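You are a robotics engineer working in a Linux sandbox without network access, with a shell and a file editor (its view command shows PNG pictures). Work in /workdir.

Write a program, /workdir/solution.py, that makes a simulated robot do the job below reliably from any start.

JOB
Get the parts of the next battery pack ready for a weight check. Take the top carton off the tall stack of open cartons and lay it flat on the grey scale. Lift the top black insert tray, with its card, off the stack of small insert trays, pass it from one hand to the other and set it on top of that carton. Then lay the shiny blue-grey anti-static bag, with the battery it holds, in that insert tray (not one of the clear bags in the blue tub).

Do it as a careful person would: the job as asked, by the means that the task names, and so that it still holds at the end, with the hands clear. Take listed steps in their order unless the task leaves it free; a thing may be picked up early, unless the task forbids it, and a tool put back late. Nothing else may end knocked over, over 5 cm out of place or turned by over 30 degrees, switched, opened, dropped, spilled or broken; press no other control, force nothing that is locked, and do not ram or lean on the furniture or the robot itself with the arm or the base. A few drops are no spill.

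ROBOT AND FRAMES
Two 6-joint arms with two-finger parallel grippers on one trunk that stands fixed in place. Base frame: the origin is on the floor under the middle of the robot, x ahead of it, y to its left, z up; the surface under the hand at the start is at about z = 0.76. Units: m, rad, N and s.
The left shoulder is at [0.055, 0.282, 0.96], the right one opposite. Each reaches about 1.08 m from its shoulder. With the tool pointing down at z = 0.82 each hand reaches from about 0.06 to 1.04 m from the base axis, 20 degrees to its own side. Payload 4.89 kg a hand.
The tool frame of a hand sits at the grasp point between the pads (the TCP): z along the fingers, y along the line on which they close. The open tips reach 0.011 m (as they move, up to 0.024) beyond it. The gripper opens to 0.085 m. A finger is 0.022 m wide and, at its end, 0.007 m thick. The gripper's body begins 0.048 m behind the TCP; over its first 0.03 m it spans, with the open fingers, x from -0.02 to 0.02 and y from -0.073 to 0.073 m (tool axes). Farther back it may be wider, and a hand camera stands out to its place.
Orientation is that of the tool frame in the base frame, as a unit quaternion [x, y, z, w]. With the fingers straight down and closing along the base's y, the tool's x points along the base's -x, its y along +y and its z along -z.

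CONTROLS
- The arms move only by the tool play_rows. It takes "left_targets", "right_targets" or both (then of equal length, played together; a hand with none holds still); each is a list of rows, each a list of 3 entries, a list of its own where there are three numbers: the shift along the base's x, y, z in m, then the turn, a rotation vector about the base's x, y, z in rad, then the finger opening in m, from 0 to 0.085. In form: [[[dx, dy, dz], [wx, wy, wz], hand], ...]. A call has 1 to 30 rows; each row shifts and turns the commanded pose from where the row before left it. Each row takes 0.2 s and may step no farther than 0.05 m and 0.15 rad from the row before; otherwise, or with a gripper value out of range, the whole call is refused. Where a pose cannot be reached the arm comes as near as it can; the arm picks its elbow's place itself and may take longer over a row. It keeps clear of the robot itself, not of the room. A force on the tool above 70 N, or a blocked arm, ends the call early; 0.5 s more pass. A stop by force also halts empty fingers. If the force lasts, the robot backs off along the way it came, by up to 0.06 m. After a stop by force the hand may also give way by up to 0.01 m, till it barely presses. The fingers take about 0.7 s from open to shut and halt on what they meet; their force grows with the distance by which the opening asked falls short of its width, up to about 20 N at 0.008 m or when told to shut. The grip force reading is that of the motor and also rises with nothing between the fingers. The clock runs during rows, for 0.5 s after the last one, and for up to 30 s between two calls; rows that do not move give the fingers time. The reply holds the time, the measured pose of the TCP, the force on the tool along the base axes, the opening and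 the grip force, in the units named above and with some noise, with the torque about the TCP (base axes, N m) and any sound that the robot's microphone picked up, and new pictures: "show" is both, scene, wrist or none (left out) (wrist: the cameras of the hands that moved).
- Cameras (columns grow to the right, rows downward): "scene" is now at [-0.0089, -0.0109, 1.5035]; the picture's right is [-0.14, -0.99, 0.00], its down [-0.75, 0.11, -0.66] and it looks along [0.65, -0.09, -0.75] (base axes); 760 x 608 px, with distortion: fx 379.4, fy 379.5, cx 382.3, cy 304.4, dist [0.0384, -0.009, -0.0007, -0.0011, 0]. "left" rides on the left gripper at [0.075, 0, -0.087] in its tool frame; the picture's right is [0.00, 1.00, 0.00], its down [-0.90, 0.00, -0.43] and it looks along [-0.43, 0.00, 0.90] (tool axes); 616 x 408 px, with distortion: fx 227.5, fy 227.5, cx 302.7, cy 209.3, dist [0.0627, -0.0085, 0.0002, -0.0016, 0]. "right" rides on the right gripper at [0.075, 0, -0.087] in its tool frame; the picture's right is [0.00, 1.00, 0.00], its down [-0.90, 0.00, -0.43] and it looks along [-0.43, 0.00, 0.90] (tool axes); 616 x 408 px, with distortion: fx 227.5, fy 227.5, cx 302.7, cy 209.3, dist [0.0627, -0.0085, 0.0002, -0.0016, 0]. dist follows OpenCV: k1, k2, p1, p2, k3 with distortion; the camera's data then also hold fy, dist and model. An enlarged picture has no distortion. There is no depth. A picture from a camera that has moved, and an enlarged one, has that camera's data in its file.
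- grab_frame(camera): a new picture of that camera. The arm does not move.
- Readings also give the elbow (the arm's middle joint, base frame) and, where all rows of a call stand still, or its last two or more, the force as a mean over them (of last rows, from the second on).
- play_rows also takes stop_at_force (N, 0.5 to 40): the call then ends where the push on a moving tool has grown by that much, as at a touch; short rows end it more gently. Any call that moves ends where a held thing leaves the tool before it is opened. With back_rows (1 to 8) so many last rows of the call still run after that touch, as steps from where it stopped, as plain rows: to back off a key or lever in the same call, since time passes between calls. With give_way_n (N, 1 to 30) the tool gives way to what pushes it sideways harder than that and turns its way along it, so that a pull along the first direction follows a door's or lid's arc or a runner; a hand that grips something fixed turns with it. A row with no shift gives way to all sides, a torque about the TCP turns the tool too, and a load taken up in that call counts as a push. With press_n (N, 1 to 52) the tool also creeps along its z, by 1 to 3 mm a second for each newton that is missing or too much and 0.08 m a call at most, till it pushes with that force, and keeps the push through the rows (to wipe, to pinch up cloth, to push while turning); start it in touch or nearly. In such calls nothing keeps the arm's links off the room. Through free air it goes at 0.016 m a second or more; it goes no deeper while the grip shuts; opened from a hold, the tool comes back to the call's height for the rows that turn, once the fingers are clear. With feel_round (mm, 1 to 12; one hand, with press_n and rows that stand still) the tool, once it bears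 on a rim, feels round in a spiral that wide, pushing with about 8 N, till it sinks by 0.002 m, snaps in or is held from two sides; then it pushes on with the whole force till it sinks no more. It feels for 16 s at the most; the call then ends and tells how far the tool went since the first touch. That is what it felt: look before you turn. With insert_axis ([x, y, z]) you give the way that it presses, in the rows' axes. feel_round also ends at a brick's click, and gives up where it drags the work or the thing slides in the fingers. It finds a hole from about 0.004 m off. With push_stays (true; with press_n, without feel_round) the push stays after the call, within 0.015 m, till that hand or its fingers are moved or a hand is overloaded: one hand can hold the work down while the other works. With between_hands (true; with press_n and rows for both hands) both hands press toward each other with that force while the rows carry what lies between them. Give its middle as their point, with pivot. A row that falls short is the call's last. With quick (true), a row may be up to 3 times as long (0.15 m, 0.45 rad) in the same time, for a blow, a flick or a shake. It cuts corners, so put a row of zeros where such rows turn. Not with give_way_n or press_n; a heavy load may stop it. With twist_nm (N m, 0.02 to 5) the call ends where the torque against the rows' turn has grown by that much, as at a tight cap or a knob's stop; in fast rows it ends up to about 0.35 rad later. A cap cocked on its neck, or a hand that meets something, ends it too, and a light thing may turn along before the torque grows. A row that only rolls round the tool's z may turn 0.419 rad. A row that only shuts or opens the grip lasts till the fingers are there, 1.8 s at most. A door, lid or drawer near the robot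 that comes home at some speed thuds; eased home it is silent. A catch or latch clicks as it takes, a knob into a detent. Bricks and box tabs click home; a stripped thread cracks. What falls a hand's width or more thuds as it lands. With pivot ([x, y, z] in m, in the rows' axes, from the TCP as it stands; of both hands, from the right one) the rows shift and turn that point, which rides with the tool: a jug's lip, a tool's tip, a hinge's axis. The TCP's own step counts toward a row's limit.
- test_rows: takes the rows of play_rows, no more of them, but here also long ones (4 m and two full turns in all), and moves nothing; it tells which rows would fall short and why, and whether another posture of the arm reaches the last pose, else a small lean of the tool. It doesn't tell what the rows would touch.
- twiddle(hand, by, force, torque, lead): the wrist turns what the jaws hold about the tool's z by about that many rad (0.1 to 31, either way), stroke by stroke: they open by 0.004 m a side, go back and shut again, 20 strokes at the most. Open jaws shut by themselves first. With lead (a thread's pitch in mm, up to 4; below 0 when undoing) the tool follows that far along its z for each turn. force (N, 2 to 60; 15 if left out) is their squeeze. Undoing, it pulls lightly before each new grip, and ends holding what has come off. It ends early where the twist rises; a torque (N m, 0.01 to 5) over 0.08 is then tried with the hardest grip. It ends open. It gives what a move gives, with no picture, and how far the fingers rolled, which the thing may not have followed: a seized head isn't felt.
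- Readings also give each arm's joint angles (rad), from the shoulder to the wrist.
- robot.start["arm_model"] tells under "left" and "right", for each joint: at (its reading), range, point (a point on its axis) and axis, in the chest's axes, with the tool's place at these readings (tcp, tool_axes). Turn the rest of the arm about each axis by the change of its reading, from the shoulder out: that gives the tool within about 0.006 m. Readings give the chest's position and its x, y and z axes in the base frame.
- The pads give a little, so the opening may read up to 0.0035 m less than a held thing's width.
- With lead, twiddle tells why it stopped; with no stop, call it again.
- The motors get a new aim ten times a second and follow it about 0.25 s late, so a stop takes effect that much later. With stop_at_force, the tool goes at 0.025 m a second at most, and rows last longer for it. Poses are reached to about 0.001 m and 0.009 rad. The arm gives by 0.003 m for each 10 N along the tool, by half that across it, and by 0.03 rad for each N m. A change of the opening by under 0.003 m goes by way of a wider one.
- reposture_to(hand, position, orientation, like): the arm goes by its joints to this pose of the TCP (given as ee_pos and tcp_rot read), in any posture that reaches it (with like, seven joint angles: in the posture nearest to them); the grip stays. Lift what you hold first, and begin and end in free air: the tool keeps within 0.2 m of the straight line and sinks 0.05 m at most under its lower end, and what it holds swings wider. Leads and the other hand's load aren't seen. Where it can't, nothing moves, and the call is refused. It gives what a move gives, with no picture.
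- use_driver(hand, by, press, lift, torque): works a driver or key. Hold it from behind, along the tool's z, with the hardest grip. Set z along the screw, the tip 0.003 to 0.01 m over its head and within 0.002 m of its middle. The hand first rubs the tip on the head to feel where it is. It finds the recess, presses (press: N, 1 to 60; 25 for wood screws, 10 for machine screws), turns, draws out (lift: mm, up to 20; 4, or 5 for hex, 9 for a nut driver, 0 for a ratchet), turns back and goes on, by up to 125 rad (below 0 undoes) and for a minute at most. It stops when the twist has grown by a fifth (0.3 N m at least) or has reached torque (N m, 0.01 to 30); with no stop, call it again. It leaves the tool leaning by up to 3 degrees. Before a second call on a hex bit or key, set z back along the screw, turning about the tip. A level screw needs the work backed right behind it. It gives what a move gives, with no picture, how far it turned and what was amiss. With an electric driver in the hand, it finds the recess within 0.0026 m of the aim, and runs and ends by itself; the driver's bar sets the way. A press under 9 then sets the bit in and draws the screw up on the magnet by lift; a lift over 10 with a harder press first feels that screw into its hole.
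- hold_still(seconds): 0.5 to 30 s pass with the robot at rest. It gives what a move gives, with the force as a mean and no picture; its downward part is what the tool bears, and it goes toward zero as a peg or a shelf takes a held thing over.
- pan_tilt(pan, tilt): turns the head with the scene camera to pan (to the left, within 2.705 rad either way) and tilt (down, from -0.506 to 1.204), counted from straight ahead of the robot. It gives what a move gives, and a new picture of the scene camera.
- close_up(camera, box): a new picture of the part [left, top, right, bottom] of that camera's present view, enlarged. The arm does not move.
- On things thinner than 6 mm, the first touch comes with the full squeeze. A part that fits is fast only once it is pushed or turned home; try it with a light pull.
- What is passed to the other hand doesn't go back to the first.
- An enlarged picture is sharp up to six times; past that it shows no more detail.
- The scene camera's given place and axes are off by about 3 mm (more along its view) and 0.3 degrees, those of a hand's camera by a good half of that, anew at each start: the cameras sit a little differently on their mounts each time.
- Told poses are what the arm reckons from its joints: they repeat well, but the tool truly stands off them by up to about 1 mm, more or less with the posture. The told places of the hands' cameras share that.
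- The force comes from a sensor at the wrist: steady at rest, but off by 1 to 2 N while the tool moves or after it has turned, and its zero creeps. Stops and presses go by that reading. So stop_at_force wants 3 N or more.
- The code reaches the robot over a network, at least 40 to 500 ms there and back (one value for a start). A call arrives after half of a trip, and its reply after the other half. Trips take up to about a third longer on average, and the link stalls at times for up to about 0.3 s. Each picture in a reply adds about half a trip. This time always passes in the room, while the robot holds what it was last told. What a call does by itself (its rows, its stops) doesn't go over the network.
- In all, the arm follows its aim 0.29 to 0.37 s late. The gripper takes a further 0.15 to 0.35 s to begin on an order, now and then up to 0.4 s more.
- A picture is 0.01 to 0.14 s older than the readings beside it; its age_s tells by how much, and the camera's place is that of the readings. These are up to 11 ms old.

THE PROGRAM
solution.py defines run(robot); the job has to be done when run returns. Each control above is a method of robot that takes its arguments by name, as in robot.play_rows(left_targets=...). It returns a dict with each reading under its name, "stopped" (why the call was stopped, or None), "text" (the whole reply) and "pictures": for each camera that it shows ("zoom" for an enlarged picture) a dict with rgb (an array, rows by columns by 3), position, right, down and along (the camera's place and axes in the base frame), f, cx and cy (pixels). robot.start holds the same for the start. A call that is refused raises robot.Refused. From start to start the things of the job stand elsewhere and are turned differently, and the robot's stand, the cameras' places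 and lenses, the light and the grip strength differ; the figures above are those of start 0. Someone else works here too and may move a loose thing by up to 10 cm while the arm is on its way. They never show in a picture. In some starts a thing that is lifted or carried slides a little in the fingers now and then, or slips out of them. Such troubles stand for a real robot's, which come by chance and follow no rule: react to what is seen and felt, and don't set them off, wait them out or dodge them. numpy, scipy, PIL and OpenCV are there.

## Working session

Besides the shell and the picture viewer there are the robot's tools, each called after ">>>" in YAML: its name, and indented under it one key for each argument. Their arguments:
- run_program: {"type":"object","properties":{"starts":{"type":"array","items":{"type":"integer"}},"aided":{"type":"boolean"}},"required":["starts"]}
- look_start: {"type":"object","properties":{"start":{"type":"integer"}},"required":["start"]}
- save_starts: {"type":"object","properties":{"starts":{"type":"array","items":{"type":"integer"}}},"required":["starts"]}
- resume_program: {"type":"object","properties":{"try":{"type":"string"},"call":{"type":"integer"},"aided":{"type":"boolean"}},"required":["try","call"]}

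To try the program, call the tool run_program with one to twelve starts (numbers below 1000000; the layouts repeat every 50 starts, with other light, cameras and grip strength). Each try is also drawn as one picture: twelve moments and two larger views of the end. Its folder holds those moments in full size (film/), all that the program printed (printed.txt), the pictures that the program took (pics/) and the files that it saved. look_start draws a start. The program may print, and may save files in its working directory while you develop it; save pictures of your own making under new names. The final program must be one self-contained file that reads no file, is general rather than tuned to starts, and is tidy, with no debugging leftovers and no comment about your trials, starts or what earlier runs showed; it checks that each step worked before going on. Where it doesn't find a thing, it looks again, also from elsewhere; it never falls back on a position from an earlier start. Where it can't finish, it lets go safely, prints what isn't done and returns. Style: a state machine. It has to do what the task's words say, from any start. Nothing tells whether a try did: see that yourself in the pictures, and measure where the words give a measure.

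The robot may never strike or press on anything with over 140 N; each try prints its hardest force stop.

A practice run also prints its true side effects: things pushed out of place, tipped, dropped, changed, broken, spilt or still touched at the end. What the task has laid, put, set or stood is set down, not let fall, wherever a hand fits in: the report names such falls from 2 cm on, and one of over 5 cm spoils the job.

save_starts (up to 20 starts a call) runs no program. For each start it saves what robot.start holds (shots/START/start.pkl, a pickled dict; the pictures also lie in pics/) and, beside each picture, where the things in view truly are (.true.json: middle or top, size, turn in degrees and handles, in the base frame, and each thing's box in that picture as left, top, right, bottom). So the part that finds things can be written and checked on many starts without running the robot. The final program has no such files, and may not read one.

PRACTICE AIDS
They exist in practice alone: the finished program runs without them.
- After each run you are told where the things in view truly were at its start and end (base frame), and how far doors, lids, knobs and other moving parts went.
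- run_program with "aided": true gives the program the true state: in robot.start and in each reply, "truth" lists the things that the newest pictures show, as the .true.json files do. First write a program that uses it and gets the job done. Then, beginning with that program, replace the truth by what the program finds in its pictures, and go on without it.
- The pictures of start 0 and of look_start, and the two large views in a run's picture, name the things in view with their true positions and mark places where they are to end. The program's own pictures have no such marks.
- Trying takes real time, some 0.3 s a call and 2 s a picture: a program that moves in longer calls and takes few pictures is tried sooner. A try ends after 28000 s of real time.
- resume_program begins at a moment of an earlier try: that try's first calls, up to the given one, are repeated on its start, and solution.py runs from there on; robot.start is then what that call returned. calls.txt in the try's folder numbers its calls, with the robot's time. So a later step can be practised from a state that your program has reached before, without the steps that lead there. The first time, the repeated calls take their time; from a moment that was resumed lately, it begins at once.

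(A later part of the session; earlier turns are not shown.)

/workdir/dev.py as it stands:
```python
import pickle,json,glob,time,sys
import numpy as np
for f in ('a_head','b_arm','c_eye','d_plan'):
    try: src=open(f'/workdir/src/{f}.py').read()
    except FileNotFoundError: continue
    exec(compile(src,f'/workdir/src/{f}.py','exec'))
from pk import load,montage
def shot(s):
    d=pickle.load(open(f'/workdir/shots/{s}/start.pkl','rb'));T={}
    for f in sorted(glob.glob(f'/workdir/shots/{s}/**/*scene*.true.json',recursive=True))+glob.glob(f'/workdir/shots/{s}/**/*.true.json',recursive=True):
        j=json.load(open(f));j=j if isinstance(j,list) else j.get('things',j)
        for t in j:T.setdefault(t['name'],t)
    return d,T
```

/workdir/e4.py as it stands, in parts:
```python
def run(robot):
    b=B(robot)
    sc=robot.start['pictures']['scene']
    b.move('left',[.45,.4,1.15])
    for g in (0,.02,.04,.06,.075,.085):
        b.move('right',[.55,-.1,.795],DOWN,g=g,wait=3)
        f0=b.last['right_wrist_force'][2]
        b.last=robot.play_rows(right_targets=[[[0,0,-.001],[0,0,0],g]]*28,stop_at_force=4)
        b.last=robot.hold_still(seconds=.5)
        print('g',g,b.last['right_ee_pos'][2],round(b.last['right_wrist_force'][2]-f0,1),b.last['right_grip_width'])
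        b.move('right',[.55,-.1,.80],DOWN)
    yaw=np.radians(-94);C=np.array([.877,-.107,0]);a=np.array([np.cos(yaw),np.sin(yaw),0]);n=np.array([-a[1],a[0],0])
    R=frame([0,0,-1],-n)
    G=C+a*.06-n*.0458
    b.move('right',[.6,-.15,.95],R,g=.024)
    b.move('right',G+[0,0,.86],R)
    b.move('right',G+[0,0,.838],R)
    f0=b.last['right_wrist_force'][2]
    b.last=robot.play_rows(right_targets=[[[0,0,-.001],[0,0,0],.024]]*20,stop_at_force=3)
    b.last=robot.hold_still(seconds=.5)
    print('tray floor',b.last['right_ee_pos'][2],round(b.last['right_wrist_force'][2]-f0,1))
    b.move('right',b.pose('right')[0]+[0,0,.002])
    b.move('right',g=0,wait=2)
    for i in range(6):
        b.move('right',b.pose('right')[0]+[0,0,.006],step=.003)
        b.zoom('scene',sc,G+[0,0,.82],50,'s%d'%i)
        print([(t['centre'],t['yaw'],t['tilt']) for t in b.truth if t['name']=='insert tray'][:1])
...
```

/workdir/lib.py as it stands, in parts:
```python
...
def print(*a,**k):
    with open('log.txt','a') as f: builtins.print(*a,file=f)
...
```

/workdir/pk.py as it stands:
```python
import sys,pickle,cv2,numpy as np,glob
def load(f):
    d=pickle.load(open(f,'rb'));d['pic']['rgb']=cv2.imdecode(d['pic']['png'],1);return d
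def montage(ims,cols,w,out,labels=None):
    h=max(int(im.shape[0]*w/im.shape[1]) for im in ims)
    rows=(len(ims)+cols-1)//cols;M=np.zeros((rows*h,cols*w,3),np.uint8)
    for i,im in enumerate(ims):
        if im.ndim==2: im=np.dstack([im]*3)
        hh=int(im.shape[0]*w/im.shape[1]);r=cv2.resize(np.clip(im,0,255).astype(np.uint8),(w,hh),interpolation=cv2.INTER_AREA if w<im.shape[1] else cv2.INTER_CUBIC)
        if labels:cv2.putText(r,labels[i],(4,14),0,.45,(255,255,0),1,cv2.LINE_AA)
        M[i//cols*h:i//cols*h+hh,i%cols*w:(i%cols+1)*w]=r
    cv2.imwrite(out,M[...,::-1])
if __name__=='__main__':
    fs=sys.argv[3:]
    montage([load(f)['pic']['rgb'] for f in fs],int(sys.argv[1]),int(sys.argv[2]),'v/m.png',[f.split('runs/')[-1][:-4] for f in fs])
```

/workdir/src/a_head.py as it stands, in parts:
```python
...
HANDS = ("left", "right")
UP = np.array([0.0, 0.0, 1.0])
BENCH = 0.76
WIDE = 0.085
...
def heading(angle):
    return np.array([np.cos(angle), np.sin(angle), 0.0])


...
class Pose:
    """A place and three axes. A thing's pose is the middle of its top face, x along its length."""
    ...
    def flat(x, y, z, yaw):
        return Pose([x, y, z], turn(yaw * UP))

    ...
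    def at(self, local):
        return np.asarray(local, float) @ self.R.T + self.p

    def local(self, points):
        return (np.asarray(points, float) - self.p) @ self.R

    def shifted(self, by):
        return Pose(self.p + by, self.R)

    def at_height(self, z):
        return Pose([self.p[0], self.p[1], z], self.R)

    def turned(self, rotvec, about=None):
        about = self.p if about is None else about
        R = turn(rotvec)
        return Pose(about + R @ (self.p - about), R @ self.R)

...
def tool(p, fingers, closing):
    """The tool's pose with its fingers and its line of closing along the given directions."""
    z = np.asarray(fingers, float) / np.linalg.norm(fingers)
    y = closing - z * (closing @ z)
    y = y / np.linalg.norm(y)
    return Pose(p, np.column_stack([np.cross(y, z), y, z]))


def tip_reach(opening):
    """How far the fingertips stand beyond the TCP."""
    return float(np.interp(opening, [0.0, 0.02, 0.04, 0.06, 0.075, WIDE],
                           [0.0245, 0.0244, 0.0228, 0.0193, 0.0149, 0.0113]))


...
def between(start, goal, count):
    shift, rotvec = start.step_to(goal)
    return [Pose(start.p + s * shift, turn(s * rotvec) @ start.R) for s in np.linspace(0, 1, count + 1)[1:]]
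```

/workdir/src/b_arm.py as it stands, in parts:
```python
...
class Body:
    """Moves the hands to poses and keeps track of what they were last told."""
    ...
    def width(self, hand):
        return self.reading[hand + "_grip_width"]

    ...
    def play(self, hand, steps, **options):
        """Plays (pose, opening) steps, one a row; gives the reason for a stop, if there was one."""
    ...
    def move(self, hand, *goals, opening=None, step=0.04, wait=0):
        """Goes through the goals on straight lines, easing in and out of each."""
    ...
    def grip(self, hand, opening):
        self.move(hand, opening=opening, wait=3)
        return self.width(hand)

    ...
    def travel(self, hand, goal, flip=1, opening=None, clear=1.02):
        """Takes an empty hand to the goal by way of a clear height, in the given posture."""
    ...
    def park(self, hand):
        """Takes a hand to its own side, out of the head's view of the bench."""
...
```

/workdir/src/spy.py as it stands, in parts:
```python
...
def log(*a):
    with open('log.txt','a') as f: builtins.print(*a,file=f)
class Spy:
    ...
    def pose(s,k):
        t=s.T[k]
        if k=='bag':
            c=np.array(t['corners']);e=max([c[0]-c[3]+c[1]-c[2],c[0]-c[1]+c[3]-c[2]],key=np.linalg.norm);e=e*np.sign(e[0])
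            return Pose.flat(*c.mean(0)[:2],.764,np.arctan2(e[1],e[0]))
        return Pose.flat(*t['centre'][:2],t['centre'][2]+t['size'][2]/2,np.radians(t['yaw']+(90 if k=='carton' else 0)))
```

>>> run_program:
  starts: [8,10,11,20,22]
  aided: true

```text
start 8: the program ran to its end; ended at 170 s after 99 calls; force stops 0; side effects: bagged battery was pushed out of place; picture: runs/015_start8/film.png
truly, at the start (base frame, m): battery carton middle [0.76, 0.302, 0.954], turned -90.0 degrees; check scale middle [0.393, 0.043, 0.769], turned -48.0 degrees; insert tray middle [0.877, -0.107, 0.807], turned -94.0 degrees; front filled anti-static bag middle [0.716, 0.031, 0.764]; insert top [0.877, -0.105, 0.803], turned -94.0 degrees; battery carton middle [0.79, 0.325, 0.934], turned -88.0 degrees; battery carton middle [0.785, 0.309, 0.913], turned -90.0 degrees; battery carton middle [0.788, 0.321, 0.893], turned -97.0 degrees; battery carton middle [0.792, 0.325, 0.872], turned -101.0 degrees; battery carton middle [0.787, 0.33, 0.852], turned -105.0 degrees; tuck tongue middle [0.884, 0.302, 0.95], turned to 75.4 degrees (shut -20.0, open 90.0); check scale tare button middle [0.382, -0.037, 0.779], slid to -0.0 (shut 0.0, open 0.002); battery carton middle [0.814, 0.337, 0.831], turned -106.0 degrees; adhesive strip middle [0.741, -0.142, 0.762], its own corners [[0.714, -0.126, 0.762], [0.712, -0.156, 0.762], [0.768, -0.158, 0.762], [0.77, -0.128, 0.762]], 100% lying open; tuck tongue middle [0.914, 0.329, 0.928], turned to 78.8 degrees (shut -20.0, open 90.0); insert tray middle [0.753, -0.114, 0.767], turned -97.0 degrees
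truly, at the end (base frame, m): battery carton middle [0.397, 0.041, 0.788], turned -115.0 degrees; check scale middle [0.393, 0.043, 0.769], turned -48.0 degrees; insert tray middle [0.396, 0.041, 0.805], turned -14.0 degrees; front filled anti-static bag middle [0.395, 0.04, 0.814]; insert top [0.394, 0.041, 0.801], turned -14.0 degrees
truly, parts that move: tuck tongue turns from -20 (shut) to 90 (open) degrees: 75.4 at the start, 75.4 to 75.4 on the way, 75.4 at the end; check scale tare button slides from 0 (shut) to 2 (open) mm: -0 at the start, -0 to -0 on the way, -0 at the end; tuck tongue turns from -20 (shut) to 90 (open) degrees: 78.8 at the start, 78.8 to 78.8 on the way, 78.8 at the end; tuck tongue turns from -20 (shut) to 90 (open) degrees: 75.4 at the start, 75.4 to 75.4 on the way, 75.4 at the end; dust flap turns from 0 (shut) to 150 (open) degrees: 79.5 at the start, 77.3 to 89.3 on the way, 89.3 at the end; dust flap turns from 0 (shut) to 150 (open) degrees: 79 at the start, 79 to 79 on the way, 79 at the end; dust flap turns from 0 (shut) to 150 (open) degrees: 79.5 at the start, 79.5 to 79.5 on the way, 79.5 at the end; dust flap turns from 0 (shut) to 150 (open) degrees: 89.3 at the start, 89.3 to 89.3 on the way, 89.3 at the end

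start 10: the program ran to its end; ended at 202 s after 112 calls; force stops 0; side effects: bagged battery was pushed out of place; picture: runs/015_start10/film.png
truly, at the start (base frame, m): battery carton middle [0.81, 0.252, 0.954], turned -90.0 degrees; check scale middle [0.372, 0.024, 0.769], turned 152.0 degrees; insert tray middle [0.927, -0.157, 0.807], turned -94.0 degrees; front filled anti-static bag middle [0.766, -0.019, 0.764]; insert top [0.927, -0.155, 0.803], turned -94.0 degrees; battery carton middle [0.84, 0.275, 0.934], turned -88.0 degrees; battery carton middle [0.835, 0.259, 0.913], turned -90.0 degrees; battery carton middle [0.838, 0.271, 0.893], turned -97.0 degrees; battery carton middle [0.842, 0.275, 0.872], turned -101.0 degrees; battery carton middle [0.837, 0.28, 0.852], turned -105.0 degrees; tuck tongue middle [0.934, 0.252, 0.95], turned to 75.4 degrees (shut -20.0, open 90.0); battery carton middle [0.864, 0.287, 0.831], turned -106.0 degrees; battery carton middle [0.861, 0.289, 0.811], turned -105.0 degrees; check scale tare button middle [0.356, 0.104, 0.779], slid to -0.0 (shut 0.0, open 0.002); battery carton middle [0.85, 0.284, 0.791], turned -104.0 degrees; adhesive strip middle [0.791, -0.192, 0.762], its own corners [[0.764, -0.176, 0.762], [0.762, -0.206, 0.762], [0.818, -0.208, 0.762], [0.82, -0.178, 0.762]], 100% lying open
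truly, at the end (base frame, m): battery carton middle [0.374, 0.021, 0.788], turned -108.0 degrees; check scale middle [0.372, 0.024, 0.769], turned 152.0 degrees; insert tray middle [0.373, 0.019, 0.805], turned -14.0 degrees; front filled anti-static bag middle [0.372, 0.019, 0.812]; insert top [0.371, 0.02, 0.801], turned -14.0 degrees
truly, parts that move: tuck tongue turns from -20 (shut) to 90 (open) degrees: 75.4 at the start, 75.4 to 75.4 on the way, 75.4 at the end; check scale tare button slides from 0 (shut) to 2 (open) mm: -0 at the start, -0 to -0 on the way, -0 at the end; dust flap turns from 0 (shut) to 150 (open) degrees: 89.3 at the start, 89.3 to 89.3 on the way, 89.3 at the end; carton lid turns from 0 (shut) to 175 (open) degrees: 81.9 at the start, 81.9 to 82.2 on the way, 82.2 at the end; dust flap turns from 0 (shut) to 150 (open) degrees: 77.3 at the start, 77.3 to 77.3 on the way, 77.3 at the end; dust flap turns from 0 (shut) to 150 (open) degrees: 89.3 at the start, 89.3 to 89.3 on the way, 89.3 at the end; dust flap turns from 0 (shut) to 150 (open) degrees: 77.3 at the start, 77.3 to 77.3 on the way, 77.3 at the end; dust flap turns from 0 (shut) to 150 (open) degrees: 89.3 at the start, 89.3 to 89.3 on the way, 89.3 at the end

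start 11: the program ran to its end; ended at 179 s after 99 calls; force stops 0; side effects: bagged battery was pushed out of place; picture: runs/015_start11/film.png
truly, at the start (base frame, m): battery carton middle [0.76, 0.252, 0.954], turned -90.0 degrees; check scale middle [0.399, -0.069, 0.769], turned -136.0 degrees; insert tray middle [0.877, -0.157, 0.807], turned -94.0 degrees; front filled anti-static bag middle [0.716, -0.019, 0.764]; insert top [0.877, -0.155, 0.803], turned -94.0 degrees; battery carton middle [0.79, 0.275, 0.934], turned -88.0 degrees; battery carton middle [0.785, 0.259, 0.913], turned -90.0 degrees; battery carton middle [0.788, 0.271, 0.893], turned -97.0 degrees; battery carton middle [0.792, 0.275, 0.872], turned -101.0 degrees
truly, at the end (base frame, m): battery carton middle [0.415, -0.052, 0.788], turned -131.0 degrees; check scale middle [0.399, -0.069, 0.769], turned -136.0 degrees; insert tray middle [0.415, -0.053, 0.805], turned -14.0 degrees; front filled anti-static bag middle [0.414, -0.053, 0.812]; insert top [0.413, -0.052, 0.801], turned -14.0 degrees
truly, parts that move: tuck tongue turns from -20 (shut) to 90 (open) degrees: 75.4 at the start, 75.4 to 75.4 on the way, 75.4 at the end; tuck tongue turns from -20 (shut) to 90 (open) degrees: 78.8 at the start, 78.8 to 78.8 on the way, 78.8 at the end; tuck tongue turns from -20 (shut) to 90 (open) degrees: 75.4 at the start, 75.4 to 75.4 on the way, 75.4 at the end; dust flap turns from 0 (shut) to 150 (open) degrees: 95 at the start, 89.3 to 95 on the way, 89.3 at the end; check scale tare button slides from 0 (shut) to 2 (open) mm: -0 at the start, -0 to -0 on the way, -0 at the end; dust flap turns from 0 (shut) to 150 (open) degrees: 89.3 at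 the start, 89.3 to 89.3 on the way, 89.3 at the end; carton lid turns from 0 (shut) to 175 (open) degrees: 81.9 at the start, 81.9 to 82 on the way, 82 at the end; dust flap turns from 0 (shut) to 150 (open) degrees: 77.3 at the start, 77.3 to 77.3 on the way, 77.3 at the end

start 20: the program crashed; ended at 10 s after 7 calls; force stops 0; side effects: none; picture: runs/015_start20/film.png
truly, at the start (base frame, m): battery carton middle [0.81, 0.302, 0.954], turned -90.0 degrees; check scale middle [0.636, -0.35, 0.769], turned 90.0 degrees; insert tray middle [0.927, -0.107, 0.807], turned -94.0 degrees; front filled anti-static bag middle [0.766, 0.031, 0.764]; insert top [0.927, -0.105, 0.803], turned -94.0 degrees; battery carton middle [0.84, 0.325, 0.934], turned -88.0 degrees; battery carton middle [0.835, 0.309, 0.913], turned -90.0 degrees; battery carton middle [0.838, 0.321, 0.893], turned -97.0 degrees
truly, at the end (base frame, m): battery carton middle [0.81, 0.302, 0.954], turned -90.0 degrees; check scale middle [0.636, -0.35, 0.769], turned 90.0 degrees; insert tray middle [0.927, -0.107, 0.807], turned -94.0 degrees; front filled anti-static bag middle [0.766, 0.031, 0.764]; insert top [0.927, -0.105, 0.803], turned -94.0 degrees; adhesive strip middle [0.605, -0.55, 0.76], its own corners [[0.579, -0.532, 0.76], [0.576, -0.562, 0.76], [0.631, -0.568, 0.76], [0.634, -0.538, 0.76]], 100% lying open; adhesive strip middle [0.61, -0.595, 0.76], its own corners [[0.581, -0.582, 0.76], [0.583, -0.612, 0.76], [0.639, -0.608, 0.76], [0.637, -0.578, 0.76]], 100% lying open; returns tub middle [0.625, -0.71, 0.785], turned -90.0 degrees; warranty card middle [0.61, -0.48, 0.76], its own corners [[0.571, -0.451, 0.76], [0.577, -0.515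, 0.76], [0.649, -0.509, 0.76], [0.643, -0.445, 0.76]], 100% lying open; phone battery middle [0.625, -0.687, 0.765], turned 0.0 degrees; phone battery middle [0.625, -0.733, 0.765], turned 1.0 degrees
Traceback (most recent call last):
  File "solution.py", line 518, in run
    stage(carton) and stage(tray) and stage(bag)
    ~~~~~^^^^^^^^
  File "solution.py", line 433, in stage
    try:log('==',f.__name__);f();return True
                             ~^^
  File "solution.py", line 440, in carton
    b.travel('left',look,flip=-1,opening=WIDE);pic('left','cartonlook')
    ~~~~~~~~^^^^^^^^^^^^^^^^^^^^^^^^^^^^^^^^^^
  File "solution.py", line 274, in travel
    self.reading = self.robot.reposture_to(
                   ~~~~~~~~~~~~~~~~~~~~~~~^
  File "solution.py", line 406, in call
    rep=getattr(s.r,name)(**kw);s.n+=1
Refused: it found no way there; nothing moved

start 22: the program ran to its end; ended at 215 s after 122 calls; force stops 0; side effects: none; picture: runs/015_start22/film.png
truly, at the start (base frame, m): battery carton middle [0.81, 0.302, 0.954], turned -90.0 degrees; check scale middle [0.401, -0.025, 0.769], turned -7.0 degrees; insert tray middle [0.927, -0.107, 0.807], turned -94.0 degrees; front filled anti-static bag middle [0.766, 0.031, 0.764]; insert top [0.927, -0.105, 0.803], turned -94.0 degrees; battery carton middle [0.84, 0.325, 0.934], turned -88.0 degrees; check scale tare button middle [0.445, -0.093, 0.779], slid to -0.0 (shut 0.0, open 0.002); battery carton middle [0.835, 0.309, 0.913], turned -90.0 degrees
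truly, at the end (base frame, m): battery carton middle [0.406, -0.026, 0.788], turned -84.0 degrees; check scale middle [0.401, -0.025, 0.769], turned -7.0 degrees; insert tray middle [0.406, -0.025, 0.805], turned 6.0 degrees; insert top [0.404, -0.026, 0.801], turned 6.0 degrees
truly, parts that move: check scale tare button slides from 0 (shut) to 2 (open) mm: -0 at the start, -0 to -0 on the way, -0 at the end; tuck tongue turns from -20 (shut) to 90 (open) degrees: 75.4 at the start, 75.4 to 75.4 on the way, 75.4 at the end; dust flap turns from 0 (shut) to 150 (open) degrees: 89.3 at the start, 89.3 to 89.3 on the way, 89.3 at the end; dust flap turns from 0 (shut) to 150 (open) degrees: 77.3 at the start, 77.3 to 77.3 on the way, 77.3 at the end; dust flap turns from 0 (shut) to 150 (open) degrees: 89.3 at the start, 89.3 to 89.3 on the way, 89.3 at the end; dust flap turns from 0 (shut) to 150 (open) degrees: 77.3 at the start, 77.3 to 77.3 on the way, 77.3 at the end; dust flap turns from 0 (shut) to 150 (open) degrees: 89.3 at the start, 89.3 to 89.3 on the way, 89.3 at the end; dust flap turns from 0 (shut) to 150 (open) degrees: 77.3 at the start, 77.3 to 77.3 on the way, 77.3 at the end
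```

```bash
cd /workdir; for s in 10 22; do grep -v "^[0-9]* [0-9.]* [lr] .*[0-9] $" runs/015_start$s/log.txt | grep -v "^{" | cut -c1-160; done; python3 - <<'E'
from pk import *
np.set_printoptions(precision=3,suppress=True,linewidth=200)
for d in sorted(glob.glob('runs/01[2-5]_start*')):
    B=[]
    for f in sorted(glob.glob(d+'/*.pkl')):
        for t in pickle.load(open(f,'rb'))['truth'] or []:
            if t['name'].startswith('front filled'):B.append(t)
    if len(B)>1:
        a,b=B[0],B[-1];ca=np.array(a['corners'])-a['centre'];cb=np.array(b['corners'])-b['centre']
        print(d,np.array(b['centre'])-a['centre'],np.linalg.norm(cb-ca,axis=1),cb[:,2],{k:v for k,v in b.items() if k not in('name','corners','centre','box')})
print(a)
E
```

```text
       carton [0.81, 0.252, 0.954] -90.0 0
       scale [0.372, 0.024, 0.769] 152.0 0
       tray [0.927, -0.157, 0.807] -94.0 0
       bag [0.766, -0.019, 0.764] None None
== carton
seat 0 -18.0 54.0 [0.371 0.022 0.798] [-0.     0.002  0.02 ] [[0.23, 0.32, 0.9], [0.29, 0.47, 0.93]]
       carton [0.81, 0.252, 0.974] -90.0 0
       carton [0.74, 0.083, 0.974] -90.0 0
seat 0 -18.0 54.0 [0.371 0.022 0.798] [-0.     0.002  0.02 ] [[0.23, 0.32, 0.9], [0.29, 0.47, 0.93]]
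       carton [0.374, 0.017, 0.872] -109.0 15
       carton [0.374, 0.018, 0.812] -109.0 15
       carton [0.375, 0.021, 0.795] -108.0 5
       carton [0.374, 0.021, 0.788] -108.0 0
== tray
41 70.1 r [0.8787, -0.2146, 0.8262] F [0.0, 1.0, 1.0] w 0.0243 0.2 STOP stopped in row 15 (right hand): the force on the tool changed by as much as was asked; t
touch 0.80212
       tray [0.93, -0.157, 0.807] -94.0 0
       tray [0.93, -0.157, 0.823] -94.0 0
47 81.7 r [0.5057, -0.3101, 0.8157] F [0.3, 0.9, -0.2] w 0.0 34.0 STOP stopped in row 22 (right hand): the held thing left the tool; the commanded pose is now t
       tray [0.558, -0.247, 0.767] -90.0 0
SETBACK stopped in row 22 (right hand): the held thing left the tool; the commanded pose is now the measured one
== tray
54 94.7 r [0.5121, -0.3069, 0.7857] F [-0.5, 0.1, 0.4] w 0.0243 0.1 STOP stopped in row 15 (right hand): the force on the tool changed by as much as was asked; 
touch 0.7616200963487119
       tray [0.559, -0.247, 0.783] -90.0 0
       tray [0.55, -0.249, 0.793] -90.0 0
       tray [0.551, -0.249, 0.793] -90.0 0
       tray [0.55, -0.249, 0.793] -90.0 0
       tray [0.551, -0.249, 0.793] -90.0 0
       tray [0.372, 0.02, 0.823] -14.0 0
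       tray [0.373, 0.02, 0.823] -14.0 0
       tray [0.373, 0.019, 0.806] -14.0 0
       tray [0.373, 0.019, 0.805] -14.0 0
== bag
       bag [0.767, -0.02, 0.765] None None
       bag [0.767, -0.02, 0.768] None None
       bag [0.767, -0.022, 0.77] None None
       bag [0.767, -0.022, 0.772] None None
       bag [0.767, -0.021, 0.772] None None
       bag [0.767, -0.021, 0.85] None None
       bag [0.448, -0.001, 0.886] None None
       bag [0.372, 0.019, 0.816] None None
       bag [0.372, 0.019, 0.812] None None
the hand fell short of its pose
the hand fell short of its pose
       carton [0.81, 0.302, 0.954] -90.0 0
       scale [0.401, -0.025, 0.769] -7.0 0
       tray [0.927, -0.107, 0.807] -94.0 0
       bag [0.766, 0.031, 0.764] None None
== carton
seat 0 6.0 49.0 [ 0.401 -0.025  0.798] [0.   0.   0.02] [[0.13, 0.17, 0.9], [0.24, 0.25, 1.0]]
       carton [0.81, 0.302, 0.973] -90.0 0
       carton [0.741, 0.132, 0.974] -90.0 0
seat 0 6.0 49.0 [ 0.401 -0.025  0.798] [0.   0.   0.02] [[0.13, 0.17, 0.9], [0.24, 0.25, 1.0]]
       carton [0.406, -0.028, 0.872] -85.0 15
       carton [0.405, -0.028, 0.872] -85.0 15
       carton [0.405, -0.029, 0.812] -85.0 15
       carton [0.405, -0.025, 0.796] -84.0 6
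       carton [0.406, -0.026, 0.788] -84.0 0
== tray
41 66.0 r [0.8772, -0.1646, 0.8265] F [-0.1, 0.4, 1.3] w 0.0237 0.1 STOP stopped in row 16 (right hand): the force on the tool changed by as much as was asked; 
       tray [0.927, -0.106, 0.807] -94.0 0
       tray [0.927, -0.107, 0.807] -94.0 0
touch 0.80242
       tray [0.927, -0.106, 0.807] -94.0 0
       tray [0.927, -0.107, 0.807] -94.0 0
       tray [0.927, -0.107, 0.823] -94.0 0
       tray [0.551, -0.249, 0.793] -90.0 0
       tray [0.55, -0.249, 0.793] -90.0 0
       tray [0.55, -0.249, 0.792] -90.0 0
       tray [0.406, -0.025, 0.824] 6.0 0
       tray [0.406, -0.025, 0.808] 6.0 0
       tray [0.406, -0.025, 0.805] 6.0 0
== bag
       bag [0.766, 0.031, 0.765] None None
       bag [0.767, 0.031, 0.769] None None
       bag [0.767, 0.032, 0.771] None None
       bag [0.766, 0.035, 0.772] None None
       bag [0.766, 0.034, 0.774] None None
       bag [0.766, 0.034, 0.773] None None
SETBACK bag not clamped
== bag
96 164.1 r [0.7466, 0.0293, 0.7812] F [-0.3, 1.6, -0.6] w 0.0466 0.0 STOP stopped in row 1 (right hand): the held thing left the tool; the commanded pose is now
       bag [0.766, 0.035, 0.773] None None
       bag [0.765, 0.035, 0.772] None None
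SETBACK bag not clamped
== bag
       bag [0.765, 0.038, 0.774] None None
       bag [0.764, 0.039, 0.772] None None
SETBACK bag not clamped
the hand fell short of its pose
the hand fell short of its pose
runs/012_start0 [-0.343 -0.285  0.047] [0.028 0.047 0.028 0.042] [-0.007 -0.005 -0.004  0.002] {'top_z': 0.827}
runs/012_start16 [-0.251 -0.286  0.048] [0.036 0.035 0.038 0.032] [-0.005 -0.003 -0.004 -0.004] {'top_z': 0.831}
runs/013_start1 [-0.301 -0.084  0.048] [0.042 0.031 0.04  0.027] [-0.004 -0.001 -0.005 -0.011] {'top_z': 0.829}
runs/013_start2 [-0.285 -0.31   0.048] [0.004 0.061 0.008 0.061] [-0.001  0.001 -0.004 -0.01 ] {'top_z': 0.832}
runs/013_start3 [-0.31  -0.176  0.048] [0.031 0.093 0.03  0.09 ] [-0.006 -0.003  0.    -0.006] {'top_z': 0.829}
runs/013_start4 [0. 0. 0.] [0. 0. 0. 0.] [-0.001 -0.003 -0.002 -0.002] {'top_z': 0.77}
runs/013_start5 [-0.194 -0.336  0.049] [0.024 0.051 0.03  0.044] [-0.004 -0.004 -0.008 -0.006] {'top_z': 0.834}
runs/013_start6 [-0.254 -0.229  0.049] [0.024 0.048 0.026 0.043] [-0.005 -0.006 -0.005 -0.001] {'top_z': 0.83}
runs/013_start7 [-0.243 -0.318  0.049] [0.039 0.035 0.044 0.028] [ 0.    -0.004 -0.009 -0.004] {'top_z': 0.836}
runs/013_start8 [0. 0. 0.] [0. 0. 0. 0.] [-0.001 -0.003 -0.002 -0.002] {'top_z': 0.77}
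runs/014_start16 [-0.019  0.108  0.007] [0.005 0.002 0.008 0.011] [-0.005 -0.005 -0.003 -0.005] {'top_z': 0.793}
runs/014_start21 [-0.022  0.099  0.008] [0.03  0.103 0.02  0.089] [ 0.002  0.006  0.001 -0.006] {'top_z': 0.792}
runs/014_start26 [-0.026  0.091  0.008] [0.011 0.077 0.007 0.073] [-0.005 -0.001 -0.003 -0.008] {'top_z': 0.79}
runs/014_start28 [-0.035  0.091  0.008] [0.035 0.04  0.043 0.034] [ 0.004 -0.01  -0.003 -0.005] {'top_z': 0.79}
runs/014_start29 [-0.026  0.124  0.008] [0.062 0.065 0.063 0.054] [-0.003 -0.004 -0.003 -0.004] {'top_z': 0.792}
runs/015_start10 [-0.394  0.038  0.048] [0.052 0.109 0.043 0.106] [-0.005 -0.006 -0.008 -0.004] {'top_z': 0.83}
runs/015_start11 [-0.302 -0.034  0.048] [0.056 0.109 0.051 0.109] [-0.001 -0.001 -0.005 -0.007] {'top_z': 0.831}
runs/015_start20 [0. 0. 0.] [0. 0. 0. 0.] [-0.001 -0.003 -0.002 -0.002] {'top_z': 0.77}
runs/015_start22 [-0.002  0.008  0.008] [0.01  0.012 0.028 0.013] [-0.006  0.004  0.005 -0.012] {'top_z': 0.79}
runs/015_start8 [-0.321  0.009  0.05 ] [0.052 0.108 0.047 0.105] [-0.008  0.     0.001 -0.006] {'top_z': 0.835}
{'name': 'front filled anti-static bag', 'centre': [0.716, 0.031, 0.764], 'corners': [[0.784, 0.0, 0.763], [0.776, 0.075, 0.761], [0.652, 0.062, 0.762], [0.66, -0.013, 0.762]], 'top_z': 0.77}
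```

```bash
cd /workdir/src; cat > x1.py <<'E'
KEY={0.4526:16,0.4505:29,0.502:11,0.5238:20,0.4768:22}
def quiet(robot,b):
    for h in HANDS:
        try:b.park(h);b.move(h,tool(b.pose[h].p+[0,0,.3],[1,0,.9],heading(np.pi/2)))
        except Exception as e:log(e)
    robot.pan_tilt(pan=2.5,tilt=-.4)
def run(robot):
    r=Spy(robot);b=Body(r)
    mode,dx,dy,th=EXP[KEY[robot.start['left_ee_pos'][0]]];th=np.radians(th)
    b.park('left');b.park('right');r.pan_tilt(pan=-.1,tilt=.85)
    for k in range(4):
        g=r.pose('bag').turned(np.pi*UP)
        G=tool(g.at([.02,0,0]),-UP,-g.R[:,1]).at_height(.772)
        b.travel('right',G.shifted(.025*UP),opening=WIDE,clear=.9)
        b.move('right',G,step=.008)
        for w in(.074,.066,.056,.046,.032) if mode=='clamp' else (.073,):
            P=G.at_height(BENCH+tip_reach(max(w,.04))-.0015)
            b.play('right',[(b.pose['right'],w)]+[(q,w) for q in between(b.pose['right'],P,2)])
        r.tag='baggrip';r.grab_frame(camera='right')
        if b.width('right')>.035:break
        b.grip('right',WIDE)
    Q=P.shifted([dx,dy,0]).turned(th*UP)
    if mode=='clamp':
        b.move('right',P.shifted(.035*UP),step=.015)
        b.move('right',Q.shifted(.035*UP),Q.shifted(.003*UP),step=.02)
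    else:
        b.move('right',P.shifted([dx,dy,0]),Q,step=.008)
    b.grip('right',WIDE);b.move('right',Q.shifted(.1*UP));r.tag='bagmoved';r.grab_frame(camera='right')
    quiet(robot,b)
E
(cat a_head.py b_arm.py d_plan.py spy.py; echo "EXP={16:('drag',0,.1,-90),11:('drag',0,.1,-40),29:('clamp',-.28,.05,0),20:('clamp',-.02,.11,-20),22:('clamp',-.02,.11,15)}"; cat x1.py) > ../solution.py
```

```text
(no output)
```

>>> run_program:
  starts: [16,11,29,20,22]
  aided: true

```text
start 16: the program ran to its end; ended at 57 s after 18 calls; force stops 0; side effects: none; picture: runs/016_start16/film.png
truly, at the start (base frame, m): battery carton middle [0.76, 0.252, 0.954], turned -90.0 degrees; check scale middle [0.493, -0.317, 0.769], turned 1.0 degrees; insert tray middle [0.877, -0.157, 0.807], turned -94.0 degrees; front filled anti-static bag middle [0.716, -0.019, 0.764]; insert top [0.877, -0.155, 0.803], turned -94.0 degrees; battery carton middle [0.79, 0.275, 0.934], turned -88.0 degrees
truly, at the end (base frame, m): battery carton middle [0.76, 0.252, 0.954], turned -90.0 degrees; check scale middle [0.493, -0.317, 0.769], turned 1.0 degrees; insert tray middle [0.877, -0.157, 0.807], turned -94.0 degrees; front filled anti-static bag middle [0.7, 0.06, 0.765]
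truly, parts that move: check scale tare button slides from 0 (shut) to 2 (open) mm: -0 at the start, -0 to -0 on the way, -0 at the end; dust flap turns from 0 (shut) to 150 (open) degrees: 79 at the start, 79 to 79 on the way, 79 at the end; dust flap turns from 0 (shut) to 150 (open) degrees: 95 at the start, 95 to 95 on the way, 95 at the end; dust flap turns from 0 (shut) to 150 (open) degrees: 84.4 at the start, 84.4 to 84.4 on the way, 84.4 at the end; tuck tongue turns from -20 (shut) to 90 (open) degrees: 75.4 at the start, 75.4 to 75.4 on the way, 75.4 at the end

start 11: the program ran to its end; ended at 48 s after 18 calls; force stops 0; side effects: none; picture: runs/016_start11/film.png
truly, at the start (base frame, m): battery carton middle [0.76, 0.252, 0.954], turned -90.0 degrees; check scale middle [0.399, -0.069, 0.769], turned -136.0 degrees; insert tray middle [0.877, -0.157, 0.807], turned -94.0 degrees; front filled anti-static bag middle [0.716, -0.019, 0.764]; insert top [0.877, -0.155, 0.803], turned -94.0 degrees; battery carton middle [0.79, 0.275, 0.934], turned -88.0 degrees; battery carton middle [0.785, 0.259, 0.913], turned -90.0 degrees; battery carton middle [0.788, 0.271, 0.893], turned -97.0 degrees; battery carton middle [0.792, 0.275, 0.872], turned -101.0 degrees
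truly, at the end (base frame, m): battery carton middle [0.76, 0.252, 0.954], turned -90.0 degrees; check scale middle [0.399, -0.069, 0.769], turned -136.0 degrees; insert tray middle [0.877, -0.157, 0.807], turned -94.0 degrees; front filled anti-static bag middle [0.714, 0.07, 0.765]; insert top [0.877, -0.155, 0.803], turned -94.0 degrees
truly, parts that move: tuck tongue turns from -20 (shut) to 90 (open) degrees: 75.4 at the start, 75.4 to 75.4 on the way, 75.4 at the end; dust flap turns from 0 (shut) to 150 (open) degrees: 79 at the start, 79 to 79 on the way, 79 at the end; dust flap turns from 0 (shut) to 150 (open) degrees: 95 at the start, 95 to 95 on the way, 95 at the end; dust flap turns from 0 (shut) to 150 (open) degrees: 75.8 at the start, 75.8 to 75.8 on the way, 75.8 at the end

start 29: the program ran to its end; ended at 50 s after 22 calls; force stops 0; side effects: bagged battery was pushed out of place; picture: runs/016_start29/film.png
truly, at the start (base frame, m): battery carton middle [0.76, 0.252, 0.954], turned -90.0 degrees; check scale middle [0.541, -0.329, 0.769], turned 5.0 degrees; insert tray middle [0.877, -0.157, 0.807], turned -94.0 degrees; front filled anti-static bag middle [0.716, -0.019, 0.764]; insert top [0.877, -0.155, 0.803], turned -94.0 degrees; check scale tare button middle [0.598, -0.386, 0.779], slid to -0.0 (shut 0.0, open 0.002); battery carton middle [0.79, 0.275, 0.934], turned -88.0 degrees
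truly, at the end (base frame, m): battery carton middle [0.76, 0.252, 0.954], turned -90.0 degrees; check scale middle [0.541, -0.329, 0.769], turned 5.0 degrees; insert tray middle [0.877, -0.157, 0.807], turned -94.0 degrees; front filled anti-static bag middle [0.436, 0.032, 0.771]
truly, parts that move: check scale tare button slides from 0 (shut) to 2 (open) mm: -0 at the start, -0 to -0 on the way, -0 at the end; dust flap turns from 0 (shut) to 150 (open) degrees: 79 at the start, 79 to 79 on the way, 79 at the end; dust flap turns from 0 (shut) to 150 (open) degrees: 79.5 at the start, 79.5 to 79.5 on the way, 79.5 at the end; dust flap turns from 0 (shut) to 150 (open) degrees: 95 at the start, 95 to 95 on the way, 95 at the end; dust flap turns from 0 (shut) to 150 (open) degrees: 86 at the start, 86 to 86 on the way, 86 at the end; dust flap turns from 0 (shut) to 150 (open) degrees: 84.4 at the start, 84.4 to 84.4 on the way, 84.4 at the end

start 20: the program ran to its end; ended at 57 s after 22 calls; force stops 0; side effects: none; picture: runs/016_start20/film.png
truly, at the start (base frame, m): battery carton middle [0.81, 0.302, 0.954], turned -90.0 degrees; check scale middle [0.636, -0.35, 0.769], turned 90.0 degrees; insert tray middle [0.927, -0.107, 0.807], turned -94.0 degrees; front filled anti-static bag middle [0.766, 0.031, 0.764]; insert top [0.927, -0.105, 0.803], turned -94.0 degrees; battery carton middle [0.84, 0.325, 0.934], turned -88.0 degrees; battery carton middle [0.835, 0.309, 0.913], turned -90.0 degrees; battery carton middle [0.838, 0.321, 0.893], turned -97.0 degrees
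truly, at the end (base frame, m): battery carton middle [0.81, 0.302, 0.954], turned -90.0 degrees; check scale middle [0.636, -0.35, 0.769], turned 90.0 degrees; insert tray middle [0.927, -0.107, 0.807], turned -94.0 degrees; front filled anti-static bag middle [0.747, 0.134, 0.77]
truly, parts that move: tuck tongue turns from -20 (shut) to 90 (open) degrees: 75.4 at the start, 75.4 to 75.4 on the way, 75.4 at the end; dust flap turns from 0 (shut) to 150 (open) degrees: 79 at the start, 79 to 79 on the way, 79 at the end

start 22: the program ran to its end; ended at 52 s after 22 calls; force stops 0; side effects: bagged battery was pushed out of place; picture: runs/016_start22/film.png
truly, at the start (base frame, m): battery carton middle [0.81, 0.302, 0.954], turned -90.0 degrees; check scale middle [0.401, -0.025, 0.769], turned -7.0 degrees; insert tray middle [0.927, -0.107, 0.807], turned -94.0 degrees; front filled anti-static bag middle [0.766, 0.031, 0.764]; insert top [0.927, -0.105, 0.803], turned -94.0 degrees; battery carton middle [0.84, 0.325, 0.934], turned -88.0 degrees; check scale tare button middle [0.445, -0.093, 0.779], slid to -0.0 (shut 0.0, open 0.002); battery carton middle [0.835, 0.309, 0.913], turned -90.0 degrees
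truly, at the end (base frame, m): battery carton middle [0.81, 0.302, 0.954], turned -90.0 degrees; check scale middle [0.401, -0.025, 0.769], turned -7.0 degrees; insert tray middle [0.927, -0.107, 0.807], turned -94.0 degrees; front filled anti-static bag middle [0.747, 0.146, 0.772]
truly, parts that move: check scale tare button slides from 0 (shut) to 2 (open) mm: -0 at the start, -0 to -0 on the way, -0 at the end; tuck tongue turns from -20 (shut) to 90 (open) degrees: 75.4 at the start, 75.4 to 75.4 on the way, 75.4 at the end
```

```bash
cd /workdir; python3 - <<'E'
from dev import *
import re
np.set_printoptions(precision=1,suppress=True,linewidth=200)
none={'013_start3','014_start16','016_start20','016_start16','016_start11'}
ims=[];L=[]
for d in sorted(glob.glob('runs/01[2-6]_start*')):
    fs=sorted(glob.glob(d+'/*baglaid*.pkl')+glob.glob(d+'/*bagmoved*.pkl'))
    if not fs:continue
    D=load(fs[-1]);t=[t for t in D['truth'] if t['name'].startswith('front filled')][0]
    G=load(sorted(glob.glob(d+'/*baggrip*.pkl'))[-1]);t0=[t for t in G['truth'] if t['name'].startswith('front filled')][0]
    R=Rotation.from_quat(D['rep']['right_tcp_rot']).as_matrix();yaw=np.arctan2(R[1,0],R[0,0])
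    if 'laid' in fs[-1]:
        l=[l for l in open(d+'/log.txt') if re.search(r' r .* w 0.0(59|60)\d* 0\.\d',l)][-1];p=np.array(eval(l[l.index('['):l.index(']')+1]));z=.801
    else:p=np.array(D['rep']['right_ee_pos']);z=.76
    F=Pose.flat(p[0],p[1],z,yaw);c=F.local(t['centre'])*1000+[20,0,-4];C=F.local(t['corners'])*1000+[20,0,0];C=C[np.argsort(np.arctan2(C[:,1],C[:,0]))]
    print(d[5:],'NONE' if d[5:] in none else 'flag',c,'%.1f'%np.linalg.norm(c),'top %.0f'%((t['top_z']-z)*1000),C.round().astype(int).tolist())
    if 'moved' in fs[-1]:ims.append(D['pic']['rgb'][130:290,223:383]);L.append(d[5:]+(' NONE' if d[5:] in none else ''))
montage(ims,5,300,'v/m.png',L)
E
```

```text
Traceback (most recent call last):
  File "<stdin>", line 11, in <module>
KeyError: 'right_tcp_rot'
```

View /workdir/v/m.png

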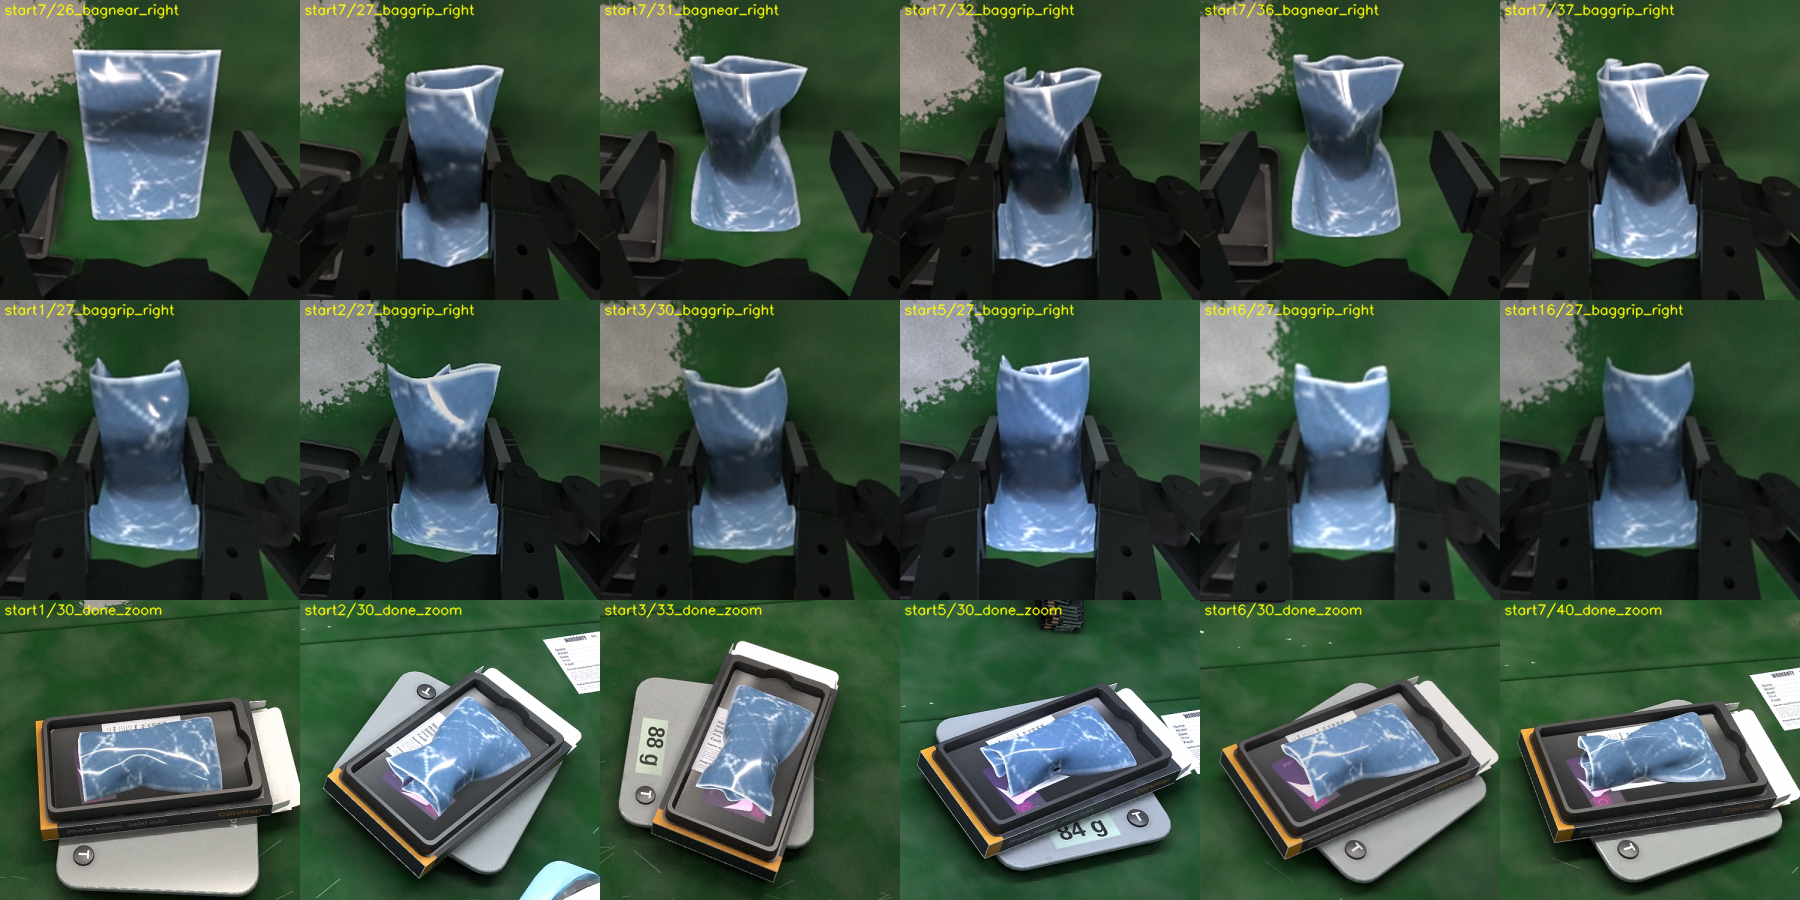

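```bash
cd /workdir; cat > bagtab.py <<'E'
from dev import *
import re
np.set_printoptions(precision=1,suppress=True,linewidth=200)
none={'013_start3','014_start16','016_start20','016_start16','016_start11'}
ims=[];L=[]
for d in sorted(glob.glob('runs/01[2-6]_start*')):
    fs=sorted(glob.glob(d+'/*baglaid*.pkl')+glob.glob(d+'/*bagmoved*.pkl'))
    if not fs:continue
    D=load(fs[-1]);t=[t for t in D['truth'] if t['name'].startswith('front filled')][0]
    r=D['pic']['right'];yaw=np.arctan2(r[1],r[0])+np.pi/2
    if 'laid' in fs[-1]:
        l=[l for l in open(d+'/log.txt') if re.search(r' r .* w 0.0(59|6)\d* 0\.\d',l)][-1];p=np.array(eval(l[l.index('['):l.index(']')+1]));z=.801
    else:p=D['pic']['position']-.075*heading(yaw);z=.76
    F=Pose.flat(p[0],p[1],z,yaw);c=F.local(t['centre'])*1000+[20,0,-4];C=F.local(t['corners'])*1000+[20,0,0];C=C[np.argsort(np.arctan2(C[:,1],C[:,0]))]
    print(d[5:],'NONE' if d[5:] in none else 'flag',c,'%.1f'%np.linalg.norm(c),'top %.0f'%((t['top_z']-z)*1000),C.round().astype(int).tolist())
    if 'moved' in fs[-1]:ims.append(D['pic']['rgb'][150:310,223:383]);L.append(d[5:]+(' NONE' if d[5:] in none else ''))
montage(ims,5,300,'v/m.png',L);print(D['rep'].keys())
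E
python3 bagtab.py
```

```text
012_start0 flag [0.4 2.9 6. ] 6.7 top 26 [[-64, -30, 3], [57, -33, 5], [62, 30, 6], [-59, 44, 12]]
012_start16 flag [1.9 0.7 7. ] 7.3 top 30 [[-61, -35, 6], [57, -35, 8], [63, 29, 7], [-58, 41, 7]]
013_start1 flag [0.6 3.7 7. ] 7.9 top 28 [[-61, -34, 7], [58, -29, 10], [59, 38, 6], [-60, 42, 0]]
013_start2 flag [-0.3  0.5  7. ] 7.0 top 31 [[-62, -37, 10], [53, -34, 12], [59, 31, 7], [-60, 39, 1]]
013_start3 NONE [1.  0.8 7. ] 7.1 top 28 [[-63, -35, 5], [58, -33, 8], [60, 34, 11], [-58, 42, 5]]
013_start5 flag [1.7 0.9 8. ] 8.2 top 33 [[-61, -34, 8], [58, -31, 8], [62, 24, 4], [-58, 41, 6]]
013_start6 flag [0.3 2.7 8. ] 8.4 top 29 [[-63, -31, 7], [56, -33, 6], [62, 30, 7], [-57, 44, 11]]
013_start7 flag [ 1.3 -1.4  8. ] 8.2 top 35 [[-59, -37, 12], [53, -31, 8], [61, 24, 3], [-57, 37, 8]]
014_start16 NONE [1.1 1.1 7. ] 7.2 top 33 [[-62, -36, 6], [59, -29, 8], [62, 29, 6], [-60, 41, 6]]
014_start21 flag [ 2.2 -1.4  8. ] 8.4 top 32 [[-57, -43, 14], [63, -13, 18], [61, 27, 13], [-60, 32, 6]]
014_start26 flag [-0.3  1.7  8. ] 8.2 top 30 [[-63, -34, 7], [56, -33, 11], [61, 31, 9], [-60, 42, 4]]
014_start28 flag [ 0.9 -0.4  8. ] 8.1 top 30 [[-60, -38, 16], [55, -30, 2], [62, 24, 9], [-60, 37, 7]]
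014_start29 flag [ 0.  -0.8  8. ] 8.0 top 32 [[-60, -40, 8], [59, -31, 9], [59, 31, 8], [-62, 36, 9]]
015_start10 flag [0.6 0.7 7. ] 7.1 top 29 [[-62, -37, 6], [59, -29, 5], [61, 28, 3], [-60, 39, 7]]
015_start11 flag [-0.3  1.   7. ] 7.1 top 30 [[-60, -40, 10], [58, -29, 10], [59, 36, 6], [-64, 37, 4]]
015_start8 flag [2.6 0.1 9. ] 9.4 top 34 [[-60, -36, 5], [60, -33, 13], [61, 31, 14], [-58, 40, 7]]
016_start11 NONE [ 1.7 -0.6  1. ] 2.0 top 12 [[-62, -38, 2], [62, -37, 2], [62, 38, 1], [-63, 38, 3]]
016_start16 NONE [ 1.5 -0.1  1. ] 1.8 top 12 [[-63, -38, 2], [61, -37, 2], [62, 38, 1], [-63, 38, 4]]
016_start20 NONE [ 2.2 -1.3  6. ] 6.5 top 25 [[-60, -41, 8], [62, -33, 6], [63, 29, 2], [-61, 36, 8]]
016_start22 flag [-1.  -1.4  8. ] 8.2 top 31 [[-61, -43, 12], [57, -33, 15], [58, 33, 6], [-65, 33, 4]]
016_start29 flag [ 2.3 -2.1  7. ] 7.7 top 30 [[-59, -42, 9], [62, -31, 8], [62, 27, 0], [-61, 34, 8]]
dict_keys(['stopped', 'taken'])
```

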